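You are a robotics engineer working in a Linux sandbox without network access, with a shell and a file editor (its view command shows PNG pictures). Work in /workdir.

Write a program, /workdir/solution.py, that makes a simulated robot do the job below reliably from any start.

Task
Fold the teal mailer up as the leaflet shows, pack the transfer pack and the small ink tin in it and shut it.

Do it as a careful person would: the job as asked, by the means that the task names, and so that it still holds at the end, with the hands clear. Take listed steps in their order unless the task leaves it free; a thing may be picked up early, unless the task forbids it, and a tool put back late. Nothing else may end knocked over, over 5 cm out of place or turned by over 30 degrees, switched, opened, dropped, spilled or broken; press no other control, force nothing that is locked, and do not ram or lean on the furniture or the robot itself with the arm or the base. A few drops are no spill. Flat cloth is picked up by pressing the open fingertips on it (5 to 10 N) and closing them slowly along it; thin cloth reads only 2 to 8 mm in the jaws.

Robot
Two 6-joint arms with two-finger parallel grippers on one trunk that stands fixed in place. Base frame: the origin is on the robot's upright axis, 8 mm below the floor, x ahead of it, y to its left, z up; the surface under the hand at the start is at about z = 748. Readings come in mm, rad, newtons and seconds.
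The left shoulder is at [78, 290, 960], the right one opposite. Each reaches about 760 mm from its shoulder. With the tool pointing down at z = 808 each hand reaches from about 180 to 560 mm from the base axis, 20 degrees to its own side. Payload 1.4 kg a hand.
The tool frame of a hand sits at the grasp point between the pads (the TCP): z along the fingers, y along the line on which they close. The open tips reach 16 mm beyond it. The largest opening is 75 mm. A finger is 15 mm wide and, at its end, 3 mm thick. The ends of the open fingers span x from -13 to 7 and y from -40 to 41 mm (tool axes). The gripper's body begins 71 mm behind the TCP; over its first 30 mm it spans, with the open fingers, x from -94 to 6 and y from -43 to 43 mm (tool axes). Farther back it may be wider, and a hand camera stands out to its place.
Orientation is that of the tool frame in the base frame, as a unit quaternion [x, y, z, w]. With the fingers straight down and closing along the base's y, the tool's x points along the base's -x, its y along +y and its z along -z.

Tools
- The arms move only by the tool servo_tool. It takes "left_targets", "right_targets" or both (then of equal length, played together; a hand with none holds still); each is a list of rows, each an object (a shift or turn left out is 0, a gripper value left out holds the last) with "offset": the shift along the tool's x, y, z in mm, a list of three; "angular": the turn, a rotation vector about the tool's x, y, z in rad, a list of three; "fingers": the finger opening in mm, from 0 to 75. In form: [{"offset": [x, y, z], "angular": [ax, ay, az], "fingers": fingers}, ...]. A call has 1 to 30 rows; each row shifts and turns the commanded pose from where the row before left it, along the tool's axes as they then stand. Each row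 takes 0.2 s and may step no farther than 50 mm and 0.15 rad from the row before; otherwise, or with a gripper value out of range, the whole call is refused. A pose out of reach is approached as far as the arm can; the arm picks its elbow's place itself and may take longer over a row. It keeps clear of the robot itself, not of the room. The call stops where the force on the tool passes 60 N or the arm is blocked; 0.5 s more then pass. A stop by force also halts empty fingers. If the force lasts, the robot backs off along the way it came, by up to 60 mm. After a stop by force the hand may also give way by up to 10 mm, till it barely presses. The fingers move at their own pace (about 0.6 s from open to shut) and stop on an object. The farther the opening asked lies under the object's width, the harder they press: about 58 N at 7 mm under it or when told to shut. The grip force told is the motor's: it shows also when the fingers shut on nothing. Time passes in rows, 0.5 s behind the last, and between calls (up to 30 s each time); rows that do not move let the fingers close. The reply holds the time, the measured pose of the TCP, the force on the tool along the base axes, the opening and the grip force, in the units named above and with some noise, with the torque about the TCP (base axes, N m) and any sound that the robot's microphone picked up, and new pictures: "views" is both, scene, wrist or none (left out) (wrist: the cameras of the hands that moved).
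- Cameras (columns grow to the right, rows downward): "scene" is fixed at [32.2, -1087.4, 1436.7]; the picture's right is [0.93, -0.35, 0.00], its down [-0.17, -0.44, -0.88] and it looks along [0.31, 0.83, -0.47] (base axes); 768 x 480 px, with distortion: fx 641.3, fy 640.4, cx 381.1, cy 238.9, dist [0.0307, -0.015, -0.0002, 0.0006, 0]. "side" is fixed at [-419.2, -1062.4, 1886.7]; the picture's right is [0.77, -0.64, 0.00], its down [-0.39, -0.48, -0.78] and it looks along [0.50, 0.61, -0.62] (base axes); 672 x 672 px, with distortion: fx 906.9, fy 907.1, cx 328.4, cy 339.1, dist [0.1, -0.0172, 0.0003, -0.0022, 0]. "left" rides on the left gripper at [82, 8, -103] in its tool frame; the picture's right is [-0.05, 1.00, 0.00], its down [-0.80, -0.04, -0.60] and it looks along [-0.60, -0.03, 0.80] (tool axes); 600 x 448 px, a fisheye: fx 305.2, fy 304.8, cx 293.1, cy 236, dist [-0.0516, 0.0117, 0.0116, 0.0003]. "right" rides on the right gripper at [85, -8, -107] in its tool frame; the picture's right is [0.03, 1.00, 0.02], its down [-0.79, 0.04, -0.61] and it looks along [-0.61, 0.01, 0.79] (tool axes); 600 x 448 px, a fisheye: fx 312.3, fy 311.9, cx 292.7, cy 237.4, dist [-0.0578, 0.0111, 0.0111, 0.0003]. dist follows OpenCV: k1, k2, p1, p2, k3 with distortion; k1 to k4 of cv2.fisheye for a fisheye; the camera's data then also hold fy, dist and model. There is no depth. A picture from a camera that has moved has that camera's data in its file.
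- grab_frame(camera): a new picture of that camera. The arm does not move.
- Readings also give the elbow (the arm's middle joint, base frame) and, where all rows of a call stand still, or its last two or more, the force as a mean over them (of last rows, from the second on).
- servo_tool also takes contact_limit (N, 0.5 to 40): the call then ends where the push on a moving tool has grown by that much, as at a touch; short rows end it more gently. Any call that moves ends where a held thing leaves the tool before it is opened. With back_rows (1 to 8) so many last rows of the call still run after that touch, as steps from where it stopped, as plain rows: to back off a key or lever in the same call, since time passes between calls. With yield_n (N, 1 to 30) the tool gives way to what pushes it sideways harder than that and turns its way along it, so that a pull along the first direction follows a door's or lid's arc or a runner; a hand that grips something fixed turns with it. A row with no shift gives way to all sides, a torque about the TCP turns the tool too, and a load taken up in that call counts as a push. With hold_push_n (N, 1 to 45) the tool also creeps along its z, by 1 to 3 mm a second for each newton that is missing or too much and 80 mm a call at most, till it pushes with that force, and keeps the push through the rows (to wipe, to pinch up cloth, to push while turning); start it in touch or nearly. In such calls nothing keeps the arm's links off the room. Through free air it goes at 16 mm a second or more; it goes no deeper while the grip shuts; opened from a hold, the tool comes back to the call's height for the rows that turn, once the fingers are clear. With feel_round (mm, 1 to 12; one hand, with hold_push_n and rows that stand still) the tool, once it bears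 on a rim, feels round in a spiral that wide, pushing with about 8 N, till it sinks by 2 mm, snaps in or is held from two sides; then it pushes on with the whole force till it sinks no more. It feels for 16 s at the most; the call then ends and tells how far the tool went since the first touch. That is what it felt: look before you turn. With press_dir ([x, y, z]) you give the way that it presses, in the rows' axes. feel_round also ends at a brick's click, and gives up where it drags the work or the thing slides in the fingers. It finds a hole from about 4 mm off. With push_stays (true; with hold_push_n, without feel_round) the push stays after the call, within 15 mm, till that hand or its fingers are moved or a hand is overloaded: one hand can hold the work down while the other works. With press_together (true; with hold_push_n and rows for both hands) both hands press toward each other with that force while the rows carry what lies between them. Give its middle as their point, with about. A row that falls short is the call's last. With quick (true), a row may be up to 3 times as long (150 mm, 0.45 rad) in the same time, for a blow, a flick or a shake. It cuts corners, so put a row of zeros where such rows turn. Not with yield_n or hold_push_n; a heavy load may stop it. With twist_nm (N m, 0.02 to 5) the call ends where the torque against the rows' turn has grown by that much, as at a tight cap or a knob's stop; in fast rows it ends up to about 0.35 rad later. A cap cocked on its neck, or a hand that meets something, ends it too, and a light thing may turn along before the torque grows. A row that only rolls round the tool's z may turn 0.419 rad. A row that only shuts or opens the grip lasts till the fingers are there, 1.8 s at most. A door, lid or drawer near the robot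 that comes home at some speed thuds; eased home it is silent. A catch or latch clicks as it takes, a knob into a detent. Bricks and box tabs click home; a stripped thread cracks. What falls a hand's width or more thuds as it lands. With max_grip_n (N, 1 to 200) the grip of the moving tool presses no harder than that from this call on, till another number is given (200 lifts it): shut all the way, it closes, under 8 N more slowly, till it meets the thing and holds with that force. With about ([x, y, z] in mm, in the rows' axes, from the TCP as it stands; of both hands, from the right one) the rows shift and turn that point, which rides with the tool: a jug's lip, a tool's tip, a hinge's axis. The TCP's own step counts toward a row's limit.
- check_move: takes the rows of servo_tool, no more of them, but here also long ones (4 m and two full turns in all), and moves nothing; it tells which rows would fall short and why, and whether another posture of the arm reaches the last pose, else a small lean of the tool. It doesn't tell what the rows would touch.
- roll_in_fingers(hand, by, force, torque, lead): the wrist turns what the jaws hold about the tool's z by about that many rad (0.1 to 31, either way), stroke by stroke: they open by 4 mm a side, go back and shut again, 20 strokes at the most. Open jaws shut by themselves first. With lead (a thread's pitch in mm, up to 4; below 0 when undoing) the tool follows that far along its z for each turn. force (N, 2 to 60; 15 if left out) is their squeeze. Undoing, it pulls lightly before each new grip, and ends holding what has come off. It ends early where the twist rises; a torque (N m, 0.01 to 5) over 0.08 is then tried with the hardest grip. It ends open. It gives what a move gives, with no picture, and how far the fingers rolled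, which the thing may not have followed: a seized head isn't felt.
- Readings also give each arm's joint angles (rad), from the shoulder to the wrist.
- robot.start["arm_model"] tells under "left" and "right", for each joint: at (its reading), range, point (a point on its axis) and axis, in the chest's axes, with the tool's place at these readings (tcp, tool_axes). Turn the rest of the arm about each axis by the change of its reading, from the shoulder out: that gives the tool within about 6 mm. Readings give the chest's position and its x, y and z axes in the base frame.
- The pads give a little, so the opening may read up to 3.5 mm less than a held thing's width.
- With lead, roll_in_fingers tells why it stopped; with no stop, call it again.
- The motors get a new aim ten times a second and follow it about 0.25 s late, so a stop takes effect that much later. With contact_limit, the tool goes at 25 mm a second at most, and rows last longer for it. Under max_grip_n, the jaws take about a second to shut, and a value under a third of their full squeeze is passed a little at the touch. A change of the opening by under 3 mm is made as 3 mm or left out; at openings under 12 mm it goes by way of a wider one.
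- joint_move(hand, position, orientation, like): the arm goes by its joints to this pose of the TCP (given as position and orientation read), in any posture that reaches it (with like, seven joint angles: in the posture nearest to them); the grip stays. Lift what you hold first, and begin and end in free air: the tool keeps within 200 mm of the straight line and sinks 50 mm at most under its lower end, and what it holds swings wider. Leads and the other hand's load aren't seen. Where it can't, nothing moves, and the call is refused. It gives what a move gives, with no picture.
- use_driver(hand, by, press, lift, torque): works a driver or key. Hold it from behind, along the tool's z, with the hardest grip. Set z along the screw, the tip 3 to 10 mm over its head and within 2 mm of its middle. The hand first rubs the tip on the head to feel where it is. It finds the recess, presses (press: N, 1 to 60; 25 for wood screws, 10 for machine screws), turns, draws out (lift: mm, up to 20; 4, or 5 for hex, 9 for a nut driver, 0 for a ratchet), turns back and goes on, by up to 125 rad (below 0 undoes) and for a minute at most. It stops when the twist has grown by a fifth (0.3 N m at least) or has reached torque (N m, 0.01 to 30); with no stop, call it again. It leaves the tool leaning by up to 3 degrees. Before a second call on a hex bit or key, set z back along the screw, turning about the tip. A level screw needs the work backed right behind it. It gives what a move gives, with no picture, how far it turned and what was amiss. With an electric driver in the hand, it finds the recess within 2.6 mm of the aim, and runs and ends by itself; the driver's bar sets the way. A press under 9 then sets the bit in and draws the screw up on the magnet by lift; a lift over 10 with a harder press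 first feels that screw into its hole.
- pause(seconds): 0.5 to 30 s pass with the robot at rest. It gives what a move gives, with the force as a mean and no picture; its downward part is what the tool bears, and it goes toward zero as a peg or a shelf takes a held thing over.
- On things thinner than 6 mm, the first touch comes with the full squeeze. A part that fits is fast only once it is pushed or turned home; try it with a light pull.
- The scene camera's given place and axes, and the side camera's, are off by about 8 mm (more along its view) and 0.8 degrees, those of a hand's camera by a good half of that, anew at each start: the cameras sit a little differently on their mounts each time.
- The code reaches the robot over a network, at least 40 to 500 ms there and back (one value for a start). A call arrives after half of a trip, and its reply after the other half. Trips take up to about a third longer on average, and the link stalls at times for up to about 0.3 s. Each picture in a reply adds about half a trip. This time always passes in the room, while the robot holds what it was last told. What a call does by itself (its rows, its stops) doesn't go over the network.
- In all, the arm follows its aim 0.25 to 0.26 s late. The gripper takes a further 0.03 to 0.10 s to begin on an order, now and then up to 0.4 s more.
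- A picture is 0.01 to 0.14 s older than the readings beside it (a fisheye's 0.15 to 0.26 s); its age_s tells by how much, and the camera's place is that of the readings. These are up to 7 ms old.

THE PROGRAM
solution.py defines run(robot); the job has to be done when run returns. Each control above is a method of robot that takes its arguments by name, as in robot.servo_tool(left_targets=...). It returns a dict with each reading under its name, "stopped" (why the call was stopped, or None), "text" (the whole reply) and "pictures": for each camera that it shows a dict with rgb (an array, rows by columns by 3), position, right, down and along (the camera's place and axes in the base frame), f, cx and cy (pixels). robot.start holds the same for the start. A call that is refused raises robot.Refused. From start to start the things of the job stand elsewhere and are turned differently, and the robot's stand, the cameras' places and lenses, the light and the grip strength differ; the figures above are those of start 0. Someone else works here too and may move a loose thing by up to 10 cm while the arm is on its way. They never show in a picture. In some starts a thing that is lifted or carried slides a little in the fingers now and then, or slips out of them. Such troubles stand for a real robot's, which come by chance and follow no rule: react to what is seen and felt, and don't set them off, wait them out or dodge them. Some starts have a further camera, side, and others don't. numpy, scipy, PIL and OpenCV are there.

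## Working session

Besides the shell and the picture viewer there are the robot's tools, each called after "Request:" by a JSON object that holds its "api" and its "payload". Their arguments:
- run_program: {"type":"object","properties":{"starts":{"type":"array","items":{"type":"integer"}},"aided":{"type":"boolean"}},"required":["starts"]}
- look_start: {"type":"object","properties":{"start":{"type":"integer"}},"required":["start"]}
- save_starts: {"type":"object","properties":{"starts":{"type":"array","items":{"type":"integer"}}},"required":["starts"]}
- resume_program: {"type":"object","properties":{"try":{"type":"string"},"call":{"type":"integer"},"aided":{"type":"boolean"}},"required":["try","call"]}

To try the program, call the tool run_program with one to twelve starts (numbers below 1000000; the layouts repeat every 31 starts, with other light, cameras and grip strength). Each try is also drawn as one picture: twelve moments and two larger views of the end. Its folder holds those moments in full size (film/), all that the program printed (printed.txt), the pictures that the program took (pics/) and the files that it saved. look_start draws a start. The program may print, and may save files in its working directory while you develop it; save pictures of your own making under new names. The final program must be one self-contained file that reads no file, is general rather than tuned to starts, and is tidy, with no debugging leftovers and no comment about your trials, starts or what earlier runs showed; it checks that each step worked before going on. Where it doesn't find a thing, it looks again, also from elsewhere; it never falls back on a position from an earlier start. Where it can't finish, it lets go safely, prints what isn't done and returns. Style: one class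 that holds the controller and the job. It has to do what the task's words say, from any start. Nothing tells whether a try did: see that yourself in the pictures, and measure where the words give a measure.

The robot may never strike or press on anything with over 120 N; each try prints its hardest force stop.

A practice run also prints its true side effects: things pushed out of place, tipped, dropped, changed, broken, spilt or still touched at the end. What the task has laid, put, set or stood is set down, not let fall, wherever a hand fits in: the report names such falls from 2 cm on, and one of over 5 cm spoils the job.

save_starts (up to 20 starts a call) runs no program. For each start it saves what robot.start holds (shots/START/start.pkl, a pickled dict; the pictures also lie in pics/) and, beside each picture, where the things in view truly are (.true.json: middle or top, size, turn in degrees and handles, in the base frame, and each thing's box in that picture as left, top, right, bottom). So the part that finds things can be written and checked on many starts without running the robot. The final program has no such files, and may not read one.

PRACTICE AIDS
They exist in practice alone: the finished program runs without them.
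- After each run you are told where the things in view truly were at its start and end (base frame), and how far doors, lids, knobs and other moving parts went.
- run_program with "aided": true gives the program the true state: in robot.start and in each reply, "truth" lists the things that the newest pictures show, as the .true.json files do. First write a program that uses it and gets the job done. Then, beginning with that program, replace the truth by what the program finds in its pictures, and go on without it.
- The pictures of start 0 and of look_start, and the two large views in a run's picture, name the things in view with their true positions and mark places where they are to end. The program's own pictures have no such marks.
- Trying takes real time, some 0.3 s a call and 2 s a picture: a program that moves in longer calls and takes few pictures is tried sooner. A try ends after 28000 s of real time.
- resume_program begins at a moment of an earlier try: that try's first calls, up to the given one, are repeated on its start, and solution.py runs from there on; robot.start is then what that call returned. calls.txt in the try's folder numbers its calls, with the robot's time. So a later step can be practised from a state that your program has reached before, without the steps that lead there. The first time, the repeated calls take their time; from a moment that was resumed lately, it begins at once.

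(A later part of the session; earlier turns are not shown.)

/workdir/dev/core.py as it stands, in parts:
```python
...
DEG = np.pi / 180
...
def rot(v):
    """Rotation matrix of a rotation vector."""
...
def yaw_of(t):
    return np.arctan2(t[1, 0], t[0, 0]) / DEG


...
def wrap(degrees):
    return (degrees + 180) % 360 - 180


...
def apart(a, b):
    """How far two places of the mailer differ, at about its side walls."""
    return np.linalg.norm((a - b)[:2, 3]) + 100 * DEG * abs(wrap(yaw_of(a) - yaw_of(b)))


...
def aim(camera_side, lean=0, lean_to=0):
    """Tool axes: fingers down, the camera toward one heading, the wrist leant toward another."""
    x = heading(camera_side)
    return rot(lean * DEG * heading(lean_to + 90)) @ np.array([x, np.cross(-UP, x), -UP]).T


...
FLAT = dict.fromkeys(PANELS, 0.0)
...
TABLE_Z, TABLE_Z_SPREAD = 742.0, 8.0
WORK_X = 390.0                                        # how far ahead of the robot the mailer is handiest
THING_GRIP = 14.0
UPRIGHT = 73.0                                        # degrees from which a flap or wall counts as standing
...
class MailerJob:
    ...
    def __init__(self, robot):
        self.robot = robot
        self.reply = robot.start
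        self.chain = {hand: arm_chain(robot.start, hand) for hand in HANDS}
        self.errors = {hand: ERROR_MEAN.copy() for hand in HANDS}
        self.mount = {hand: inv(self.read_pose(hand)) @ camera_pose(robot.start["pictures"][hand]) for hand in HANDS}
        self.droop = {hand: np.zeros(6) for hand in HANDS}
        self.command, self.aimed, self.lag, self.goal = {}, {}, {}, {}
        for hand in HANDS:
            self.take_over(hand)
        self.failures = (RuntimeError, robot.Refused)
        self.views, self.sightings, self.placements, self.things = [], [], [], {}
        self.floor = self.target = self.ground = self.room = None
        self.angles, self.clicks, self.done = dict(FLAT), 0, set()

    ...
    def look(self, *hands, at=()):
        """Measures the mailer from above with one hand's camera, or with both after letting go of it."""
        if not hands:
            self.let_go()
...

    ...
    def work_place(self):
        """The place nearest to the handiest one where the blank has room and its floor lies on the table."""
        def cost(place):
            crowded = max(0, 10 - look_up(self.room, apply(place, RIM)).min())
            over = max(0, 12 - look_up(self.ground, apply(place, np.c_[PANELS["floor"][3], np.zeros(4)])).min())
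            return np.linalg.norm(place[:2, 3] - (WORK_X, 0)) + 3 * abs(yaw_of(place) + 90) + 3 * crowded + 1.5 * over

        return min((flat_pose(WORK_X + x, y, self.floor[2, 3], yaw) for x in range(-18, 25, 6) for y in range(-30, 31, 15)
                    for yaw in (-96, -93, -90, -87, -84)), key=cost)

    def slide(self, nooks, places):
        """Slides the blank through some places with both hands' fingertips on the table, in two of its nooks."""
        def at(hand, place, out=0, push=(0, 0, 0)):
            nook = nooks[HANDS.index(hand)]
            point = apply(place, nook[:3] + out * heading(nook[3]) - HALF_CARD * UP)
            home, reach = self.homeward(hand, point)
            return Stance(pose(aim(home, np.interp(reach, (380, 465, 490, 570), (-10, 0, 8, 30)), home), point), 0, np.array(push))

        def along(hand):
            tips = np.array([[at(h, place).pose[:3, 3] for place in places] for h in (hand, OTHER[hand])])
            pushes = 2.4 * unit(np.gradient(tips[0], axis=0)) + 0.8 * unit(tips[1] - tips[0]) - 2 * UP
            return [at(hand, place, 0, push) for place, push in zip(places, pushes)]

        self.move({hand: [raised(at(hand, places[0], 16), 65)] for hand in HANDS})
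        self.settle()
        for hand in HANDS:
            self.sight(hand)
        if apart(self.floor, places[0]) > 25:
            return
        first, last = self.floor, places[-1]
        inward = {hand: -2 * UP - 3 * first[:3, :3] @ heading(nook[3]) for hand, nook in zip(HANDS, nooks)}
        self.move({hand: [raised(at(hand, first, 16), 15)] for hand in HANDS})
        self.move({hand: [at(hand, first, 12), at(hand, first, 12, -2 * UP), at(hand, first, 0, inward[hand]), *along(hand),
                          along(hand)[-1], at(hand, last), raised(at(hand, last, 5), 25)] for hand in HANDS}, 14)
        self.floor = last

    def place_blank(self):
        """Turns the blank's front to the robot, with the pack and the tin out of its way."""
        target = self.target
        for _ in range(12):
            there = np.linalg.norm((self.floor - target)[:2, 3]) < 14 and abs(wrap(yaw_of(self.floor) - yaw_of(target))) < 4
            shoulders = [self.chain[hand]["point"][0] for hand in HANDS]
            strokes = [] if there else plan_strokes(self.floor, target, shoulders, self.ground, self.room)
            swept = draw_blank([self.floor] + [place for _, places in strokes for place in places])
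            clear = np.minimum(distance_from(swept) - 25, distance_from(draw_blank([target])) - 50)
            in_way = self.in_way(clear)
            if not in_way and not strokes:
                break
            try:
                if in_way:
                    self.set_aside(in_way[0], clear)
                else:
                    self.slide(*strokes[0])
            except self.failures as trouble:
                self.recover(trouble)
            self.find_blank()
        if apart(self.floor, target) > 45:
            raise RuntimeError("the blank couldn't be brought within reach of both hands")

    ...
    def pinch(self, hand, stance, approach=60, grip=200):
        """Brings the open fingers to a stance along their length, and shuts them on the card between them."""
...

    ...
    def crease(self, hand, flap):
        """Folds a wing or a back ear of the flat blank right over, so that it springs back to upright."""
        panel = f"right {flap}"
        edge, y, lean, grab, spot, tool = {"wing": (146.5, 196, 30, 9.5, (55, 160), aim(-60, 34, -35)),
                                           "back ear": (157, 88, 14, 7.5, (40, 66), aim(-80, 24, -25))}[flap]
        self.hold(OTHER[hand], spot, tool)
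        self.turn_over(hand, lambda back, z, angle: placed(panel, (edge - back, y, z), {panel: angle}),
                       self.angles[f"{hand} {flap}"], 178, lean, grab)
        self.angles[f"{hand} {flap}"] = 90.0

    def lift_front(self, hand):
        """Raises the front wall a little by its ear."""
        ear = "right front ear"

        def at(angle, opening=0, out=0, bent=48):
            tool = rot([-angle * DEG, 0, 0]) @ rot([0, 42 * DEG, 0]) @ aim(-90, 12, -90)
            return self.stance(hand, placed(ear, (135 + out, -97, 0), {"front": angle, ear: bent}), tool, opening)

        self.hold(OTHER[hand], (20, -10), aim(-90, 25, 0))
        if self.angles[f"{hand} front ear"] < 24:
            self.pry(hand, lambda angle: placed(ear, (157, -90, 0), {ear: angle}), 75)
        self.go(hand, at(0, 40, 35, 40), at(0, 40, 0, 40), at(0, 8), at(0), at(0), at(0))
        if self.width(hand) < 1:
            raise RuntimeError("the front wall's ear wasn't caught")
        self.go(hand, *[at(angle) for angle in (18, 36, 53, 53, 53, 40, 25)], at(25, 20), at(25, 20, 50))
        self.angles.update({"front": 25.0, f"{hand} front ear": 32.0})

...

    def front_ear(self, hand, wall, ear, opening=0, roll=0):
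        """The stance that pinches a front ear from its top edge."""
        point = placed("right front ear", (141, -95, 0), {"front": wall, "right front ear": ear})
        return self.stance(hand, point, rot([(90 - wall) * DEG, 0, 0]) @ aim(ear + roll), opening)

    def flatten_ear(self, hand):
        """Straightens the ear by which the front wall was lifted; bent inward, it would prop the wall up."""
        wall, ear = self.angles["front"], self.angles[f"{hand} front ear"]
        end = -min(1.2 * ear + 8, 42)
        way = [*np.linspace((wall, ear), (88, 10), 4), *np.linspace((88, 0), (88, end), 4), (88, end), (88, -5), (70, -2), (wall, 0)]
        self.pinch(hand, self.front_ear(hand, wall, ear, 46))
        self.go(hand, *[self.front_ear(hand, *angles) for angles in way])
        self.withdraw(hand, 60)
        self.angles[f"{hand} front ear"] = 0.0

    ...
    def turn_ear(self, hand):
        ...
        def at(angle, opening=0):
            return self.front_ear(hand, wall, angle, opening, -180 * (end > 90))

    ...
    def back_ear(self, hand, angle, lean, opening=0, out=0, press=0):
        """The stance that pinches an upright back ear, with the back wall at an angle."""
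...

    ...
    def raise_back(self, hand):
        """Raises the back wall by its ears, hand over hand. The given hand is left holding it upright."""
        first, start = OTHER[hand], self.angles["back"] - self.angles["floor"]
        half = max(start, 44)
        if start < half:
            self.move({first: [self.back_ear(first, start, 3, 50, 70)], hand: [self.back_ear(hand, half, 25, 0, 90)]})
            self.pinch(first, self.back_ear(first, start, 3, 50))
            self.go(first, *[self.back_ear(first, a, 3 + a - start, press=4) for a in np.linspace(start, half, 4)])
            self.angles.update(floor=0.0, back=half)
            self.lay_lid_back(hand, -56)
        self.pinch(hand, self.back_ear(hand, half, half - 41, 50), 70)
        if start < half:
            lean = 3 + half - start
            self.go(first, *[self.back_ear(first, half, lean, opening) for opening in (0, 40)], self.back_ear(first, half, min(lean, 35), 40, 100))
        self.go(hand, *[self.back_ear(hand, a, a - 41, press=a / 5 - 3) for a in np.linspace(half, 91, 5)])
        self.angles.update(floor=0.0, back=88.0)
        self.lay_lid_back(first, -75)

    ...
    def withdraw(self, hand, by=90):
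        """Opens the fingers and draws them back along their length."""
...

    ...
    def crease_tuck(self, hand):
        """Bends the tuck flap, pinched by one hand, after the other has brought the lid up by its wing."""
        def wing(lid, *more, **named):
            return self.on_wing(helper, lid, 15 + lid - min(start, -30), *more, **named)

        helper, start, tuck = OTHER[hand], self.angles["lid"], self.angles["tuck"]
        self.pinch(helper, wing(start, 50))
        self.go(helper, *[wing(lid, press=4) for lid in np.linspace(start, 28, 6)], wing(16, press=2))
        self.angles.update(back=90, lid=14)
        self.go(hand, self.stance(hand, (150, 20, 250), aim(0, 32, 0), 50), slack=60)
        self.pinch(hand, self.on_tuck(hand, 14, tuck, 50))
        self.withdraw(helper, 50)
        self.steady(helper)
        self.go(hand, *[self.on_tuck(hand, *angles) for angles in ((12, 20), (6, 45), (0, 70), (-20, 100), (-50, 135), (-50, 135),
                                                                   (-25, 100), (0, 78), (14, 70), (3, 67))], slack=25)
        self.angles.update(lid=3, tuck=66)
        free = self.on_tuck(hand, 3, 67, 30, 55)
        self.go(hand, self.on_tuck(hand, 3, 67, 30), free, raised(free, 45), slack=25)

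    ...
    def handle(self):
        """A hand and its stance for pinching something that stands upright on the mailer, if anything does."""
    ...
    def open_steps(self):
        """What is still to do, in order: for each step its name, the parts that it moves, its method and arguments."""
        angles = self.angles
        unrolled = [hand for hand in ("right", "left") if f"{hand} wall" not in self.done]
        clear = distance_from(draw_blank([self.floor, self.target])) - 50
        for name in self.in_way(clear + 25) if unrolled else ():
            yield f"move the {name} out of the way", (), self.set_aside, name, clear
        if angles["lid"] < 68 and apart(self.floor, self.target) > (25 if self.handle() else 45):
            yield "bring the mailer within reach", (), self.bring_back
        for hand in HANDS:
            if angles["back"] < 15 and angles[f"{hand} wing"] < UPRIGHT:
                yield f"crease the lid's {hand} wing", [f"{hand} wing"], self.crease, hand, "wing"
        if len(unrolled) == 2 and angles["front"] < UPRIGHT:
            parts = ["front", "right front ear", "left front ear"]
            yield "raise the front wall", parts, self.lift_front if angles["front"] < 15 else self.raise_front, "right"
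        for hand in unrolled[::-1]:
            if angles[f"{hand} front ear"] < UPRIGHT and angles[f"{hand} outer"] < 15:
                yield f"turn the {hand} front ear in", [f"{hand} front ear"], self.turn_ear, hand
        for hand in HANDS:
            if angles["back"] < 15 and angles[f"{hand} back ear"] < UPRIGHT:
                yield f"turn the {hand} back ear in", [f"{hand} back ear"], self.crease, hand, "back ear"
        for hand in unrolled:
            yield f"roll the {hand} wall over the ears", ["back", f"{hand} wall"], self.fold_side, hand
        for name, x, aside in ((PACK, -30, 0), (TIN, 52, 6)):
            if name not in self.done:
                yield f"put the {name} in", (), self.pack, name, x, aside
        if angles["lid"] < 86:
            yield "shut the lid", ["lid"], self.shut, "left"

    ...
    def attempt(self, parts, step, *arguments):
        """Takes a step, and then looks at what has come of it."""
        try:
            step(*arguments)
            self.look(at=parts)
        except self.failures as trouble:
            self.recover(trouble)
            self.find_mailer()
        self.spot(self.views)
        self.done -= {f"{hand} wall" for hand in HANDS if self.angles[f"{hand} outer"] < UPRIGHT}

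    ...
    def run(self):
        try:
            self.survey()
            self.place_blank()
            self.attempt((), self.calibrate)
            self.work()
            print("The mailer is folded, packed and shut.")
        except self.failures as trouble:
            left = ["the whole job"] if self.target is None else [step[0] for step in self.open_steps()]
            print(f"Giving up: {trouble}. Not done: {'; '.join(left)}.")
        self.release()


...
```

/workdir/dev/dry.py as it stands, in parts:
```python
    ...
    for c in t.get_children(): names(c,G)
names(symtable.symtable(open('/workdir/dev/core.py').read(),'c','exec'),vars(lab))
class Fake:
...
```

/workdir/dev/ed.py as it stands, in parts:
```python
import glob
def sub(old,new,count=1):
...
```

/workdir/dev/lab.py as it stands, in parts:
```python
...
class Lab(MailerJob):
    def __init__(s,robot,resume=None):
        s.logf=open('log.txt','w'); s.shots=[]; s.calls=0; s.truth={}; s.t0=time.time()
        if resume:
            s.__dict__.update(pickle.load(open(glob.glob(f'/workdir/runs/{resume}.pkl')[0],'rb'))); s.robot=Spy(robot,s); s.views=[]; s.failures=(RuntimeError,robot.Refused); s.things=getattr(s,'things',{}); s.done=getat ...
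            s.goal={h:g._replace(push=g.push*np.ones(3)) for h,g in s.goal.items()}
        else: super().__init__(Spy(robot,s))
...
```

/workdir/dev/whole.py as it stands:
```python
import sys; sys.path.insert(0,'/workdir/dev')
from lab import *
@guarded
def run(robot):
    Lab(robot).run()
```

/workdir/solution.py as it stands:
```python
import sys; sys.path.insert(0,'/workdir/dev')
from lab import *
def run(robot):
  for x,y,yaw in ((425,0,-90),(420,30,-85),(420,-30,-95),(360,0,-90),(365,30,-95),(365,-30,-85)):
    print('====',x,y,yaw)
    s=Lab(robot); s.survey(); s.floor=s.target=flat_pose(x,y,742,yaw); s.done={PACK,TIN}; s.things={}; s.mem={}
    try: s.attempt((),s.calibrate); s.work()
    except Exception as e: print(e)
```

```bash
cd /workdir && cat > /tmp/e.py <<'EOF'
import sys; sys.path.insert(0,'/workdir/dev')
from ed import *
sub("WORK_X = 390.0","WORK_X = 394.0")
sub("for x in range(-18, 25, 6) for y","for x in range(-16, 9, 4) for y")
sub("3 * crowded + 1.5 * over","3 * crowded + 1.2 * over")
sub("over = max(0, 12 - look_up","over = max(0, 4 - look_up")
sub("(146.5, 196, 30, 9.5,","(146.5, 196, 35, 9.5,")
sub("hand: [self.back_ear(hand, half, 25, 0, 90)]})","hand: [self.back_ear(hand, half, 25, 0, 90)]}, slack=40)")
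sub('''            there = np.linalg.norm((self.floor - target)[:2, 3]) < 14 and abs(wrap(yaw_of(self.floor) - yaw_of(target))) < 4
''','')
sub("strokes = [] if there else","strokes = [] if self.astray() < 10 else")
sub("if apart(self.floor, target) > 45:","if self.astray() > 35:")
sub('''    def slide(self, nooks, places):''','''    def astray(self):
        """How far the mailer is from its work place. Ahead and back count most, as the arms' reach is tight there."""
        x, y = (self.floor - self.target)[:2, 3]
        return max(abs(x), 0.7 * abs(y), 2.7 * abs(wrap(yaw_of(self.floor) - yaw_of(self.target))))

    def slide(self, nooks, places):''')
sub('''apart(self.floor, self.target) > (25 if self.handle() else 45):''','''self.astray() > (self.leeway if self.handle() else 35):''')
sub('''        self.angles, self.clicks, self.done = dict(FLAT), 0, set()''','''        self.angles, self.clicks, self.leeway, self.done = dict(FLAT), 0, LEEWAY, set()''')
sub('''THING_GRIP = 14.0''','''LEEWAY = 17.0                                         # how far it may stray from there
THING_GRIP = 14.0''')
sub('''        try:
            step(*arguments)
            self.look(at=parts)
        except self.failures as trouble:
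''','''        self.leeway = LEEWAY
        try:
            step(*arguments)
            self.look(at=parts)
        except self.failures as trouble:
            if "reach" in str(trouble):
                self.leeway = LEEWAY / 3
''')
sub("s.done=getattr(s,'done',set());","s.done=getattr(s,'done',set()); s.leeway=LEEWAY;")
EOF
python3 /tmp/e.py; sed -i 's/for x,y,yaw in .*/for x,y,yaw in ((417,0,-90),(412,24,-84),(412,-24,-96),(412,24,-96),(375,0,-90),(378,24,-96),(378,-24,-84),(378,-24,-96)):/' solution.py; python3 dev/dry.py 2>&1 | grep -v card | uniq | cut -c1-150
```

```text
8 ==== 417 0 -90
UNREACH right [ 99.8  86.3 104.1] [0.4, 1.19, 0.53, 1.48, 1.59, 0.4]
Trying again: the right hand can't reach [ 503. -100.  846.].
it didn't work to roll the right wall over the ears
==== 412 24 -84
UNREACH right [ 99.8  86.3 104.1] [0.46, 1.39, 0.53, 1.5, 1.59, 0.35]
Trying again: the right hand can't reach [508. -66. 846.].
it didn't work to roll the right wall over the ears
==== 412 -24 -96
==== 412 24 -96
==== 375 0 -90
lift_front>pry:1298 SHELF cam 3
lift_front>pry>braced:1274 SHELF cam 0
lift_front:1342 SHELF cam 16
lift_front:1345 SHELF cam 6
raise_front>flatten_ear>pinch:1252 SHELF rail 11
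raise_front>flatten_ear>pinch:1253 SHELF rail 3
raise_front>flatten_ear>withdraw:1512 SHELF rail 1
fold_side>roll_side:1465 SHELF cam 0
fold_side>roll_side:1466 SHELF cam 0
==== 378 24 -96
lift_front>pry:1298 SHELF cam 7
lift_front>pry>braced:1274 SHELF cam 1
lift_front:1342 SHELF cam 17
raise_front>flatten_ear>pinch:1252 SHELF rail 10
raise_front>flatten_ear>pinch:1253 SHELF rail 8
raise_front>flatten_ear>withdraw:1512 SHELF rail 0
fold_side>roll_side:1465 SHELF cam 2
fold_side>roll_side:1466 SHELF cam 2
==== 378 -24 -84
UNREACH right [ 92.   -4.1 113.8] [0.83, 0.46, 2.86, -1.5, 2.28, 0.15]
Trying again: the right hand can't reach [ 384. -116.  856.].
it didn't work to shut the lid
==== 378 -24 -96
fold_side>roll_side:1465 SHELF cam 6
fold_side>roll_side:1466 SHELF cam 6
dry done
```

```bash
cd /workdir && cat > /tmp/e.py <<'EOF'
import sys; sys.path.insert(0,'/workdir/dev')
from ed import *
sub("self.back_ear(first, start, 3, 50","self.back_ear(first, start, 8, 50",0)
sub("3 + a - start","8 + a - start")
sub("lean = 3 + half - start","lean = 8 + half - start")
sub("wing(16, press=2))","wing(16, press=2), slack=40)")
sub("self.pinch(hand, self.front_ear(hand, wall, ear, 46))","self.pinch(hand, self.front_ear(hand, wall, ear, 46), 42)")
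sub("self.withdraw(hand, 60)","self.withdraw(hand, 45)")
sub("rot([0, 42 * DEG, 0]) @ aim(-90, 12, -90)","rot([0, 42 * DEG, 0]) @ aim(-90, 2, -90)")
EOF
python3 /tmp/e.py; python3 dev/dry.py 2>&1 | grep -v "card.*\(tuck\|lid\|wing\|inner\|back ear\)" | grep -v "roll_side.*card"| uniq | cut -c1-150
```

```text
8 ==== 417 0 -90
UNREACH right [123.4 -61.9  44.2] [0.13, 1.3, 1.11, 1.5, 0.75, 0.15]
Trying again: the right hand can't reach [ 355. -123.  786.].
it didn't work to raise the front wall
==== 412 24 -84
UNREACH right [123.4 -66.2  43.5] [0.19, 1.3, 1.03, 1.5, 0.78, 0.12]
Trying again: the right hand can't reach [ 359. -106.  785.].
it didn't work to raise the front wall
==== 412 -24 -96
lift_front:1345 TABLE
raise_front>push_front>bend>braced:1274 card 6 right cam right front ear
look>let_go:1262 card 6 left cam left front ear
==== 412 24 -96
==== 375 0 -90
lift_front>pry:1298 SHELF cam 3
lift_front>pry>braced:1274 SHELF cam 0
raise_front>flatten_ear>pinch:1252 SHELF rail 12
raise_front>flatten_ear>withdraw:1512 SHELF rail 2
fold_side>roll_side:1465 SHELF cam 0
fold_side>roll_side:1466 SHELF cam 0
==== 378 24 -96
lift_front>pry:1298 SHELF cam 7
lift_front>pry>braced:1274 SHELF cam 1
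lift_front:1342 SHELF cam 3
raise_front>flatten_ear>pinch:1252 SHELF rail 16
raise_front>flatten_ear>pinch:1253 SHELF rail 2
raise_front>flatten_ear>withdraw:1512 SHELF rail 11
fold_side>roll_side:1465 SHELF cam 2
fold_side>roll_side:1466 SHELF cam 2
==== 378 -24 -84
UNREACH right [123.4 -61.9  44.2] [0.09, 1.27, 1.19, 1.5, 0.85, 0.02]
Trying again: the right hand can't reach [ 329. -153.  786.].
it didn't work to raise the front wall
==== 378 -24 -96
raise_front>flatten_ear>withdraw:1512 SHELF rail 12
fold_side>roll_side:1465 SHELF cam 6
fold_side>roll_side:1466 SHELF cam 6
dry done
```

```bash
cd /workdir && cat > /tmp/e.py <<'EOF'
import sys; sys.path.insert(0,'/workdir/dev')
from ed import *
sub("aim(-90, 2, -90)","aim(-90, 12, -90)")
sub("(135 + out, -97, 0)","(135 + out, -90, 0)")
sub("(157, -90, 0)","(157, -86, 0)")
sub("def front_ear(self, hand, wall, ear, opening=0, roll=0):","def front_ear(self, hand, wall, ear, opening=0, roll=0, lean=15):")
sub("@ aim(ear + roll), opening)","@ aim(ear + roll, lean, ear), opening)")
sub("-180 * (end > 90))","-180 * (end > 90), 0)")
sub("range(-16, 9, 4)","range(-12, 9, 4)")
EOF
python3 /tmp/e.py; python3 dev/dry.py 2>&1 | grep -v "card.*\(tuck\|lid\|wing\|inner\|back ear\)" | grep -v "roll_side.*card"| uniq | cut -c1-150; cp dev/whole.py solution.py; python3 dev/dry.py all 2>&1 | grep -v "card\|SHELF" | uniq | cut -c1-150 | tr '\n' ' ' | sed 's/The mailer is folded, packed and shut./ok/g'
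```

```text
8 ==== 417 0 -90
raise_front>push_front>bend>braced:1274 card 6 right cam right front ear
look>let_go:1262 card 6 left cam left front ear
==== 412 24 -84
==== 412 -24 -96
==== 412 24 -96
==== 375 0 -90
lift_front:1342 SHELF cam 9
raise_front>flatten_ear>withdraw:1512 SHELF rail 5
fold_side>roll_side:1465 SHELF cam 0
fold_side>roll_side:1466 SHELF cam 0
==== 378 24 -96
lift_front>pry:1298 SHELF cam 7
lift_front>pry>braced:1274 SHELF cam 2
lift_front:1342 SHELF cam 17
lift_front:1345 SHELF cam 6
raise_front>flatten_ear>pinch:1253 SHELF rail 3
raise_front>flatten_ear>withdraw:1512 SHELF rail 12
fold_side>roll_side:1465 SHELF cam 2
fold_side>roll_side:1466 SHELF cam 2
==== 378 -24 -84
UNREACH right [ 146.1 -114.6   58.1] [0.82, -0.17, 3.01, -0.53, 1.81, -1.05]
Trying again: the right hand can't reach [ 279. -181.  800.].
it didn't work to raise the front wall
==== 378 -24 -96
raise_front>flatten_ear>pinch:1253 SHELF rail 2
raise_front>flatten_ear>withdraw:1512 SHELF rail 13
raise_front>look:1032 SHELF rail 0
fold_side>roll_side:1465 SHELF cam 6
fold_side>roll_side:1466 SHELF cam 6
dry done
ok 1 ok 2 ok 3 ok 4 ok 5 ok 6 ok 7 ok 8 ok 9 ok 10 ok 11 ok ok 13 ok 14 ok 15 ok 16 ok 17 ok 18 ok 19 ok 20 ok 21 ok 22 ok 23 ok 24 Trying again: the small ink tin is out of reach. ok 25 ok ok 28 ok 29 ok 30 ok dry done 
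```

```bash
cd /workdir && sed -i 's/roll=0, lean=15)/roll=0, lean=8)/' src/p6_folding.py && python3 dev/dry.py 2>&1 | grep -v card
```

```text
The mailer is folded, packed and shut.
dry done
```

Request:
{"api": "run_program", "payload": {"starts": [12,20,1,2], "aided": true}}

```text
start 12: the program ran to its end; ended at 2599 s after 1245 calls; force stops 1, the hardest at 60 N; side effects: none; picture: runs/084_start12/film.png
truly, at the start (base frame, mm): teal mailer middle [480.0, 30.0, 739.0], turned -135.0 degrees; transfer pack middle [454.0, 385.0, 748.0], turned 54.0 degrees; teal mailer inside top [482.0, 27.0, 741.0], turned -135.0 degrees; small ink tin middle [559.0, -481.0, 746.0], turned 68.0 degrees; teal mailer right inner wall middle [336.0, -116.0, 739.0], turned to 0.0 degrees (shut 90.0, open 0.0); teal mailer left front ear middle [504.0, 185.0, 739.0], turned to -0.0 degrees (shut 90.0, open 0.0)
truly, at the end (base frame, mm): teal mailer middle [417.0, -1.0, 743.0], turned -90.0 degrees; transfer pack middle [454.0, 385.0, 748.0], turned 54.0 degrees; teal mailer inside top [421.0, -1.0, 744.0], turned -90.0 degrees; small ink tin middle [559.0, -481.0, 746.0], turned 68.0 degrees; teal mailer right inner wall middle [421.0, -164.0, 792.0], turned to 64.6 degrees (shut 90.0, open 0.0); teal mailer right wall top middle [419.0, -169.0, 760.0], turned to 24.6 degrees (shut 90.0, open 0.0); teal mailer right front ear middle [384.0, -105.0, 775.0], turned to 82.8 degrees (shut 90.0, open 0.0); teal mailer left front ear middle [383.0, 105.0, 775.0], turned to 76.5 degrees (shut 90.0, open 0.0); teal mailer left inner wall middle [416.0, 203.0, 743.0], turned to -0.0 degrees (shut 90.0, open 0.0); teal mailer left wall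 top middle [416.0, 168.0, 743.0], turned to 0.0 degrees (shut 90.0, open 0.0); teal mailer right outer wall middle [418.0, -136.0, 750.0], turned to 13.7 degrees (shut 90.0, open 0.0); teal mailer left outer wall middle [416.0, 134.0, 743.0], turned to 0.3 degrees (shut 90.0, open 0.0); teal mailer right back ear middle [495.0, -110.0, 776.0], turned to 70.9 degrees (shut 90.0, open 0.0); teal mailer left back ear middle [493.0, 99.0, 778.0], turned to 89.9 degrees (shut 90.0, open 0.0); teal mailer front wall middle [356.0, -2.0, 777.0], turned to 88.3 degrees (shut 90.0, open 0.0); teal mailer left lid wing middle [599.0, 92.0, 780.0], turned to 89.6 degrees (shut 90.0, open 0.0)
truly, parts that move: teal mailer right inner wall turns from 90 (shut) to 0 (open) degrees: 0 at the start, -0.3 to 141.8 on the way, 64.6 at the end; teal mailer left front ear turns from 90 (shut) to 0 (open) degrees: -0 at the start, -68.9 to 162.1 on the way, 76.5 at the end; teal mailer right front ear turns from 90 (shut) to 0 (open) degrees: -0 at the start, -69.1 to 162.3 on the way, 82.8 at the end; teal mailer front wall turns from 90 (shut) to 0 (open) degrees: 0 at the start, 0 to 158.4 on the way, 88.3 at the end; teal mailer right outer wall turns from 90 (shut) to 0 (open) degrees: 0 at the start, 0 to 90.6 on the way, 13.7 at the end; teal mailer right wall top turns from 90 (shut) to 0 (open) degrees: 0 at the start, -0.4 to 73.7 on the way, 24.6 at the end; teal mailer right back ear turns from 90 (shut) to 0 (open) degrees: 0 at the start, 0 to 172 on the way, 70.9 at the end; teal mailer left outer wall turns from 90 (shut) to 0 (open) degrees: 0 at the start, -0.3 to 3.5 on the way, 0.3 at the end
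Trying again: the front wall's ear wasn't caught.
Trying again: the right wall didn't lock.
Trying again: the fingers didn't catch the card.
Trying again: the fingers didn't catch the card.
Trying again: the fingers didn't catch the card.
Trying again: the fingers didn't catch the card.
Trying again: the fingers didn't catch the card.
Trying again: the fingers didn't catch the card.
Trying again: the right wall didn't lock.
Trying again: the fingers didn't catch the card.
Trying again: the mailer isn't where it was.
Trying again: the fingers didn't catch the card.
Trying again: the fingers didn't catch the card.
Trying again: the right wall didn't lock.
Trying again: the fingers didn't catch the card.
Trying again: the fingers didn't catch the card.
Trying again: the mailer isn't where it was.
Trying again: the mailer isn't where it was.
Trying again: the fingers didn't catch the card.
Trying again: the fingers didn't catch the card.
Trying again: the fingers didn't catch the card.
Trying again: the fingers didn't catch the card.
Giving up: it didn't work to roll the right wall over the ears. Not done: roll the right wall over the ears; roll the left wall over the ears; put the transfer pack in; put the small ink tin in; shut the lid.

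start 20: the program ran to its end; ended at 262 s after 147 calls; force stops 0; side effects: none; picture: runs/084_start20/film.png
truly, at the start (base frame, mm): teal mailer middle [537.0, 21.0, 749.0], turned 37.0 degrees; transfer pack middle [614.0, 258.0, 756.0], turned -97.0 degrees; teal mailer inside top [535.0, 24.0, 751.0], turned 37.0 degrees; small ink tin middle [340.0, -474.0, 757.0], turned 35.0 degrees; teal mailer tuck flap middle [372.0, 237.0, 749.0], turned to -0.0 degrees (shut 90.0, open 0.0); teal mailer lid middle [425.0, 168.0, 749.0], turned to -0.0 degrees (shut 90.0, open 0.0); teal mailer right lid wing middle [517.0, 238.0, 749.0], turned to 0.0 degrees (shut 90.0, open 0.0); teal mailer left lid wing middle [333.0, 98.0, 749.0], turned to 0.0 degrees (shut 90.0, open 0.0); teal mailer left inner wall middle [375.0, -103.0, 749.0], turned to 0.0 degrees (shut 90.0, open 0.0)
truly, at the end (base frame, mm): teal mailer middle [618.0, 41.0, 749.0], turned -13.0 degrees; transfer pack middle [506.0, 417.0, 756.0], turned -166.0 degrees; teal mailer inside top [619.0, 44.0, 751.0], turned -13.0 degrees; small ink tin middle [340.0, -474.0, 757.0], turned 35.0 degrees; teal mailer left inner wall middle [419.0, 86.0, 749.0], turned to -0.0 degrees (shut 90.0, open 0.0); teal mailer left back ear middle [514.0, 158.0, 749.0], turned to -0.0 degrees (shut 90.0, open 0.0); teal mailer left wall top middle [452.0, 78.0, 749.0], turned to 0.0 degrees (shut 90.0, open 0.0); teal mailer left lid wing middle [546.0, 247.0, 749.0], turned to 0.0 degrees (shut 90.0, open 0.0); teal mailer left outer wall middle [486.0, 70.0, 749.0], turned to 0.0 degrees (shut 90.0, open 0.0); teal mailer left front ear middle [473.0, -21.0, 749.0], turned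 to 0.0 degrees (shut 90.0, open 0.0); teal mailer lid middle [658.0, 221.0, 749.0], turned to 0.0 degrees (shut 90.0, open 0.0); teal mailer back wall middle [638.0, 131.0, 749.0], turned to -0.0 degrees (shut 90.0, open 0.0); teal mailer front wall middle [597.0, -50.0, 749.0], turned to 0.0 degrees (shut 90.0, open 0.0); teal mailer tuck flap middle [678.0, 306.0, 749.0], turned to 0.0 degrees (shut 90.0, open 0.0)
truly, parts that move: teal mailer tuck flap turns from 90 (shut) to 0 (open) degrees: -0 at the start, -0 to -0 on the way, 0 at the end; teal mailer lid turns from 90 (shut) to 0 (open) degrees: -0 at the start, -0 to -0 on the way, 0 at the end; teal mailer right lid wing turns from 90 (shut) to 0 (open) degrees: 0 at the start, 0 to 0.1 on the way, 0.1 at the end; teal mailer left lid wing turns from 90 (shut) to 0 (open) degrees: 0 at the start, 0 to 0.1 on the way, 0 at the end; teal mailer left inner wall turns from 90 (shut) to 0 (open) degrees: 0 at the start, 0 to 0 on the way, -0 at the end; teal mailer left back ear turns from 90 (shut) to 0 (open) degrees: 0 at the start, 0 to 0 on the way, -0 at the end; teal mailer back wall turns from 90 (shut) to 0 (open) degrees: -0 at the start, -0 to -0 on the way, -0 at the end; teal mailer left wall top turns from 90 (shut) to 0 (open) degrees: 0 at the start, 0 to 0.1 on the way, 0 at the end
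Giving up: the blank couldn't be brought within reach of both hands. Not done: bring the mailer within reach; crease the lid's left wing; crease the lid's right wing; raise the front wall; turn the left front ear in; turn the right front ear in; turn the left back ear in; turn the right back ear in; roll the right wall over the ears; roll the left wall over the ears; put the transfer pack in; put the small ink tin in; shut the lid.

start 1: the program ran to its end; ended at 1922 s after 1024 calls; force stops 0; side effects: none; picture: runs/084_start1/film.png
truly, at the start (base frame, mm): teal mailer middle [438.0, 12.0, 742.0], turned -17.0 degrees; transfer pack middle [320.0, 368.0, 749.0], turned -56.0 degrees; teal mailer inside top [440.0, 15.0, 744.0], turned -17.0 degrees; small ink tin middle [298.0, -359.0, 750.0], turned -142.0 degrees; teal mailer left back ear middle [344.0, 137.0, 742.0], turned to 0.0 degrees (shut 90.0, open 0.0); teal mailer left wall top middle [276.0, 62.0, 742.0], turned to 0.0 degrees (shut 90.0, open 0.0); teal mailer left outer wall middle [310.0, 52.0, 742.0], turned to 0.0 degrees (shut 90.0, open 0.0); teal mailer left inner wall middle [244.0, 73.0, 742.0], turned to 0.0 degrees (shut 90.0, open 0.0); teal mailer left lid wing middle [384.0, 223.0, 742.0], turned to 0.0 degrees (shut 90.0, open 0.0); teal mailer left front ear middle [289.0, -38.0, 742.0], turned to -0.0 degrees (shut 90.0, open 0.0); teal mailer back wall middle [466.0, 100.0, 742.0], turned to -0.0 degrees (shut 90.0, open 0.0); teal mailer front wall middle [411.0, -77.0, 742.0], turned to 0.0 degrees (shut 90.0, open 0.0); teal mailer lid middle [494.0, 188.0, 742.0], turned to -0.0 degrees (shut 90.0, open 0.0); teal mailer tuck flap middle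 [520.0, 271.0, 742.0], turned to -0.0 degrees (shut 90.0, open 0.0); teal mailer right back ear middle [587.0, 61.0, 742.0], turned to 0.0 degrees (shut 90.0, open 0.0); teal mailer right front ear middle [532.0, -114.0, 742.0], turned to -0.0 degrees (shut 90.0, open 0.0)
truly, at the end (base frame, mm): teal mailer middle [377.0, -41.0, 745.0], turned -93.0 degrees; transfer pack middle [320.0, 368.0, 749.0], turned -56.0 degrees; teal mailer inside top [381.0, -42.0, 746.0], turned -93.0 degrees; small ink tin middle [298.0, -359.0, 750.0], turned -142.0 degrees; teal mailer right inner wall middle [369.0, -202.0, 800.0], turned to 54.5 degrees (shut 90.0, open 0.0); teal mailer right wall top middle [368.0, -206.0, 767.0], turned to 30.0 degrees (shut 90.0, open 0.0); teal mailer right front ear middle [335.0, -141.0, 778.0], turned to 84.9 degrees (shut 90.0, open 0.0); teal mailer right outer wall middle [369.0, -174.0, 755.0], turned to 18.6 degrees (shut 90.0, open 0.0); teal mailer right back ear middle [451.0, -154.0, 778.0], turned to 73.1 degrees (shut 90.0, open 0.0); teal mailer left inner wall middle [389.0, 162.0, 745.0], turned to -0.0 degrees (shut 90.0, open 0.0); teal mailer left wall top middle [387.0, 128.0, 745.0], turned to 0.0 degrees (shut 90.0, open 0.0); teal mailer left front ear middle [348.0, 64.0, 778.0], turned to 83.5 degrees (shut 90.0, open 0.0); teal mailer front wall middle [314.0, -38.0, 778.0], turned to 85.8 degrees (shut 90.0, open 0.0); teal mailer left outer wall middle [385.0, 93.0, 745.0], turned to 0.0 degrees (shut 90.0, open 0.0); teal mailer left back ear middle [463.0, 57.0, 779.0], turned to 83.7 degrees (shut 90.0, open 0.0); teal mailer right lid wing middle [555.0, -143.0, 780.0], turned to 92.0 degrees (shut 90.0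, open 0.0)
truly, parts that move: teal mailer left back ear turns from 90 (shut) to 0 (open) degrees: 0 at the start, 0 to 172 on the way, 83.7 at the end; teal mailer left wall top turns from 90 (shut) to 0 (open) degrees: 0 at the start, -0.1 to 0.3 on the way, 0 at the end; teal mailer left outer wall turns from 90 (shut) to 0 (open) degrees: 0 at the start, -0.1 to 1.3 on the way, 0 at the end; teal mailer left inner wall turns from 90 (shut) to 0 (open) degrees: 0 at the start, -0.2 to 0.4 on the way, -0 at the end; teal mailer left lid wing turns from 90 (shut) to 0 (open) degrees: 0 at the start, 0 to 172 on the way, 93.5 at the end; teal mailer left front ear turns from 90 (shut) to 0 (open) degrees: -0 at the start, -73.4 to 161.3 on the way, 83.5 at the end; teal mailer back wall turns from 90 (shut) to 0 (open) degrees: -0 at the start, -0 to 83.3 on the way, 22.5 at the end; teal mailer front wall turns from 90 (shut) to 0 (open) degrees: 0 at the start, 0 to 159.7 on the way, 85.8 at the end
Trying again: the right wall didn't lock.
Trying again: the fingers didn't catch the card.
Trying again: the fingers didn't catch the card.
Trying again: the fingers didn't catch the card.
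Trying again: the fingers didn't catch the card.
Trying again: the fingers didn't catch the card.
Trying again: the fingers didn't catch the card.
Trying again: the fingers didn't catch the card.
Trying again: the mailer isn't where it was.
Trying again: the fingers didn't catch the card.
Trying again: the fingers didn't catch the card.
Trying again: the fingers didn't catch the card.
Trying again: the fingers didn't catch the card.
Trying again: the fingers didn't catch the card.
Trying again: the fingers didn't catch the card.
Trying again: the fingers didn't catch the card.
Trying again: the fingers didn't catch the card.
Trying again: the fingers didn't catch the card.
Trying again: the fingers didn't catch the card.
Trying again: the fingers didn't catch the card.
Trying again: the fingers didn't catch the card.
Trying again: the fingers didn't catch the card.
Trying again: the fingers didn't catch the card.
Trying again: the fingers didn't catch the card.
Giving up: it didn't work to bring the mailer within reach. Not done: bring the mailer within reach; turn the left front ear in; roll the right wall over the ears; roll the left wall over the ears; put the transfer pack in; put the small ink tin in; shut the lid.

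start 2: the program ran to its end; ended at 1187 s after 649 calls; force stops 0; side effects: none; picture: runs/084_start2/film.png
truly, at the start (base frame, mm): teal mailer middle [375.0, 119.0, 737.0], turned -89.0 degrees; transfer pack middle [340.0, 450.0, 744.0], turned -62.0 degrees; teal mailer inside top [379.0, 119.0, 739.0], turned -89.0 degrees; small ink tin middle [487.0, -132.0, 745.0], turned -13.0 degrees; teal mailer right front ear middle [285.0, -10.0, 737.0], turned to -0.0 degrees (shut 90.0, open 0.0); teal mailer right outer wall middle [377.0, -16.0, 737.0], turned to 0.0 degrees (shut 90.0, open 0.0); teal mailer right wall top middle [377.0, -51.0, 737.0], turned to 0.0 degrees (shut 90.0, open 0.0); teal mailer right inner wall middle [378.0, -85.0, 737.0], turned to 0.0 degrees (shut 90.0, open 0.0); teal mailer front wall middle [282.0, 118.0, 737.0], turned to 0.0 degrees (shut 90.0, open 0.0); teal mailer left front ear middle [282.0, 245.0, 737.0], turned to -0.0 degrees (shut 90.0, open 0.0); teal mailer left wall top middle [373.0, 289.0, 737.0], turned to 0.0 degrees (shut 90.0, open 0.0); teal mailer left inner wall middle [372.0, 323.0, 737.0], turned to 0.0 degrees (shut 90.0, open 0.0); teal mailer left outer wall middle [373.0, 254.0, 737.0], turned to 0.0 degrees (shut 90.0, open 0.0); teal mailer right back ear middle [468.0, -7.0, 737.0], turned to 0.0 degrees (shut 90.0, open 0.0); teal mailer left back ear middle [465.0, 248.0, 737.0], turned to 0.0 degrees (shut 90.0, open 0.0); teal mailer back wall middle [468.0, 120.0, 737.0], turned to -0.0 degrees (shut 90.0, open 0.0)
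truly, at the end (base frame, mm): teal mailer middle [631.0, 70.0, 737.0], turned -94.0 degrees; transfer pack middle [613.0, 94.0, 747.0], turned -100.0 degrees; teal mailer inside top [635.0, 70.0, 739.0], turned -94.0 degrees; small ink tin middle [595.0, 6.0, 748.0], turned 38.0 degrees; teal mailer tuck flap middle [638.0, 70.0, 922.0], turned to 64.9 degrees (shut 90.0, open 0.0); teal mailer left front ear middle [604.0, 172.0, 767.0], turned to 89.5 degrees (shut 90.0, open 0.0); teal mailer left lid wing middle [662.0, 159.0, 854.0], turned to 92.6 degrees (shut 90.0, open 0.0); teal mailer left wall top middle [638.0, 170.0, 800.0], turned to 90.3 degrees (shut 90.0, open 0.0); teal mailer front wall middle [570.0, 74.0, 768.0], turned to 90.1 degrees (shut 90.0, open 0.0); teal mailer left outer wall middle [638.0, 174.0, 769.0], turned to 89.6 degrees (shut 90.0, open 0.0); teal mailer left inner wall middle [638.0, 166.0, 769.0], turned to 89.1 degrees (shut 90.0, open 0.0); teal mailer lid middle [679.0, 67.0, 859.0], turned to 13.2 degrees (shut 90.0, open 0.0); teal mailer right front ear middle [590.0, -27.0, 767.0], turned to 89.5 degrees (shut 90.0, open 0.0); teal mailer right lid wing middle [650.0, -21.0, 854.0], turned to 95.3 degrees (shut 90.0, open 0.0); teal mailer right wall top middle [624.0, -30.0, 800.0], turned to 89.7 degrees (shut 90.0, open 0.0); teal mailer left back ear middle [672.0, 168.0, 767.0], turned to 89.5 degrees (shut 90.0, open 0.0)
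truly, parts that move: teal mailer right front ear turns from 90 (shut) to 0 (open) degrees: -0 at the start, -78.9 to 162 on the way, 89.5 at the end; teal mailer right outer wall turns from 90 (shut) to 0 (open) degrees: 0 at the start, 0 to 90.4 on the way, 89.6 at the end; teal mailer right wall top turns from 90 (shut) to 0 (open) degrees: 0 at the start, -0.5 to 94.7 on the way, 89.7 at the end; teal mailer right inner wall turns from 90 (shut) to 0 (open) degrees: 0 at the start, -0.2 to 109.5 on the way, 89.6 at the end; teal mailer front wall turns from 90 (shut) to 0 (open) degrees: 0 at the start, 0 to 161.7 on the way, 90.1 at the end; teal mailer left front ear turns from 90 (shut) to 0 (open) degrees: -0 at the start, -78.9 to 161.2 on the way, 89.5 at the end; teal mailer left wall top turns from 90 (shut) to 0 (open) degrees: 0 at the start, -0.5 to 99 on the way, 90.3 at the end; teal mailer left inner wall turns from 90 (shut) to 0 (open) degrees: 0 at the start, -0.2 to 113.1 on the way, 89.1 at the end
Trying again: the tuck flap isn't between the fingers.
Trying again: a move was cut short (stopped in row 19 (left hand): the arm was blocked (arm near the other arm); the commanded pose is now the measured one).
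Trying again: the fingers didn't catch the card.
Trying again: a move was cut short (['right hand out of reach, approached as far as the arm can: row 10 (row 10: the arm would meet the other arm; short by 11.0 mm and 0.07 rad)']).
Trying again: a move was cut short (['left hand out of reach, approached as far as the arm can: row 12 (row 12: the arm would meet the other arm; short by 14.0 mm and 0.087 rad)']).
Trying again: a move was cut short (['right hand out of reach, approached as far as the arm can: row 11 (row 11: the arm would meet the other arm; short by 28.0 mm and 0.105 rad)']).
Trying again: a move was cut short (stopped in row 19 (left hand): the arm was blocked (arm near the other arm); the commanded pose is now the measured one).
Giving up: the mailer was lost from sight. Not done: move the small ink tin out of the way; bring the mailer within reach; roll the left wall over the ears; shut the lid.
```

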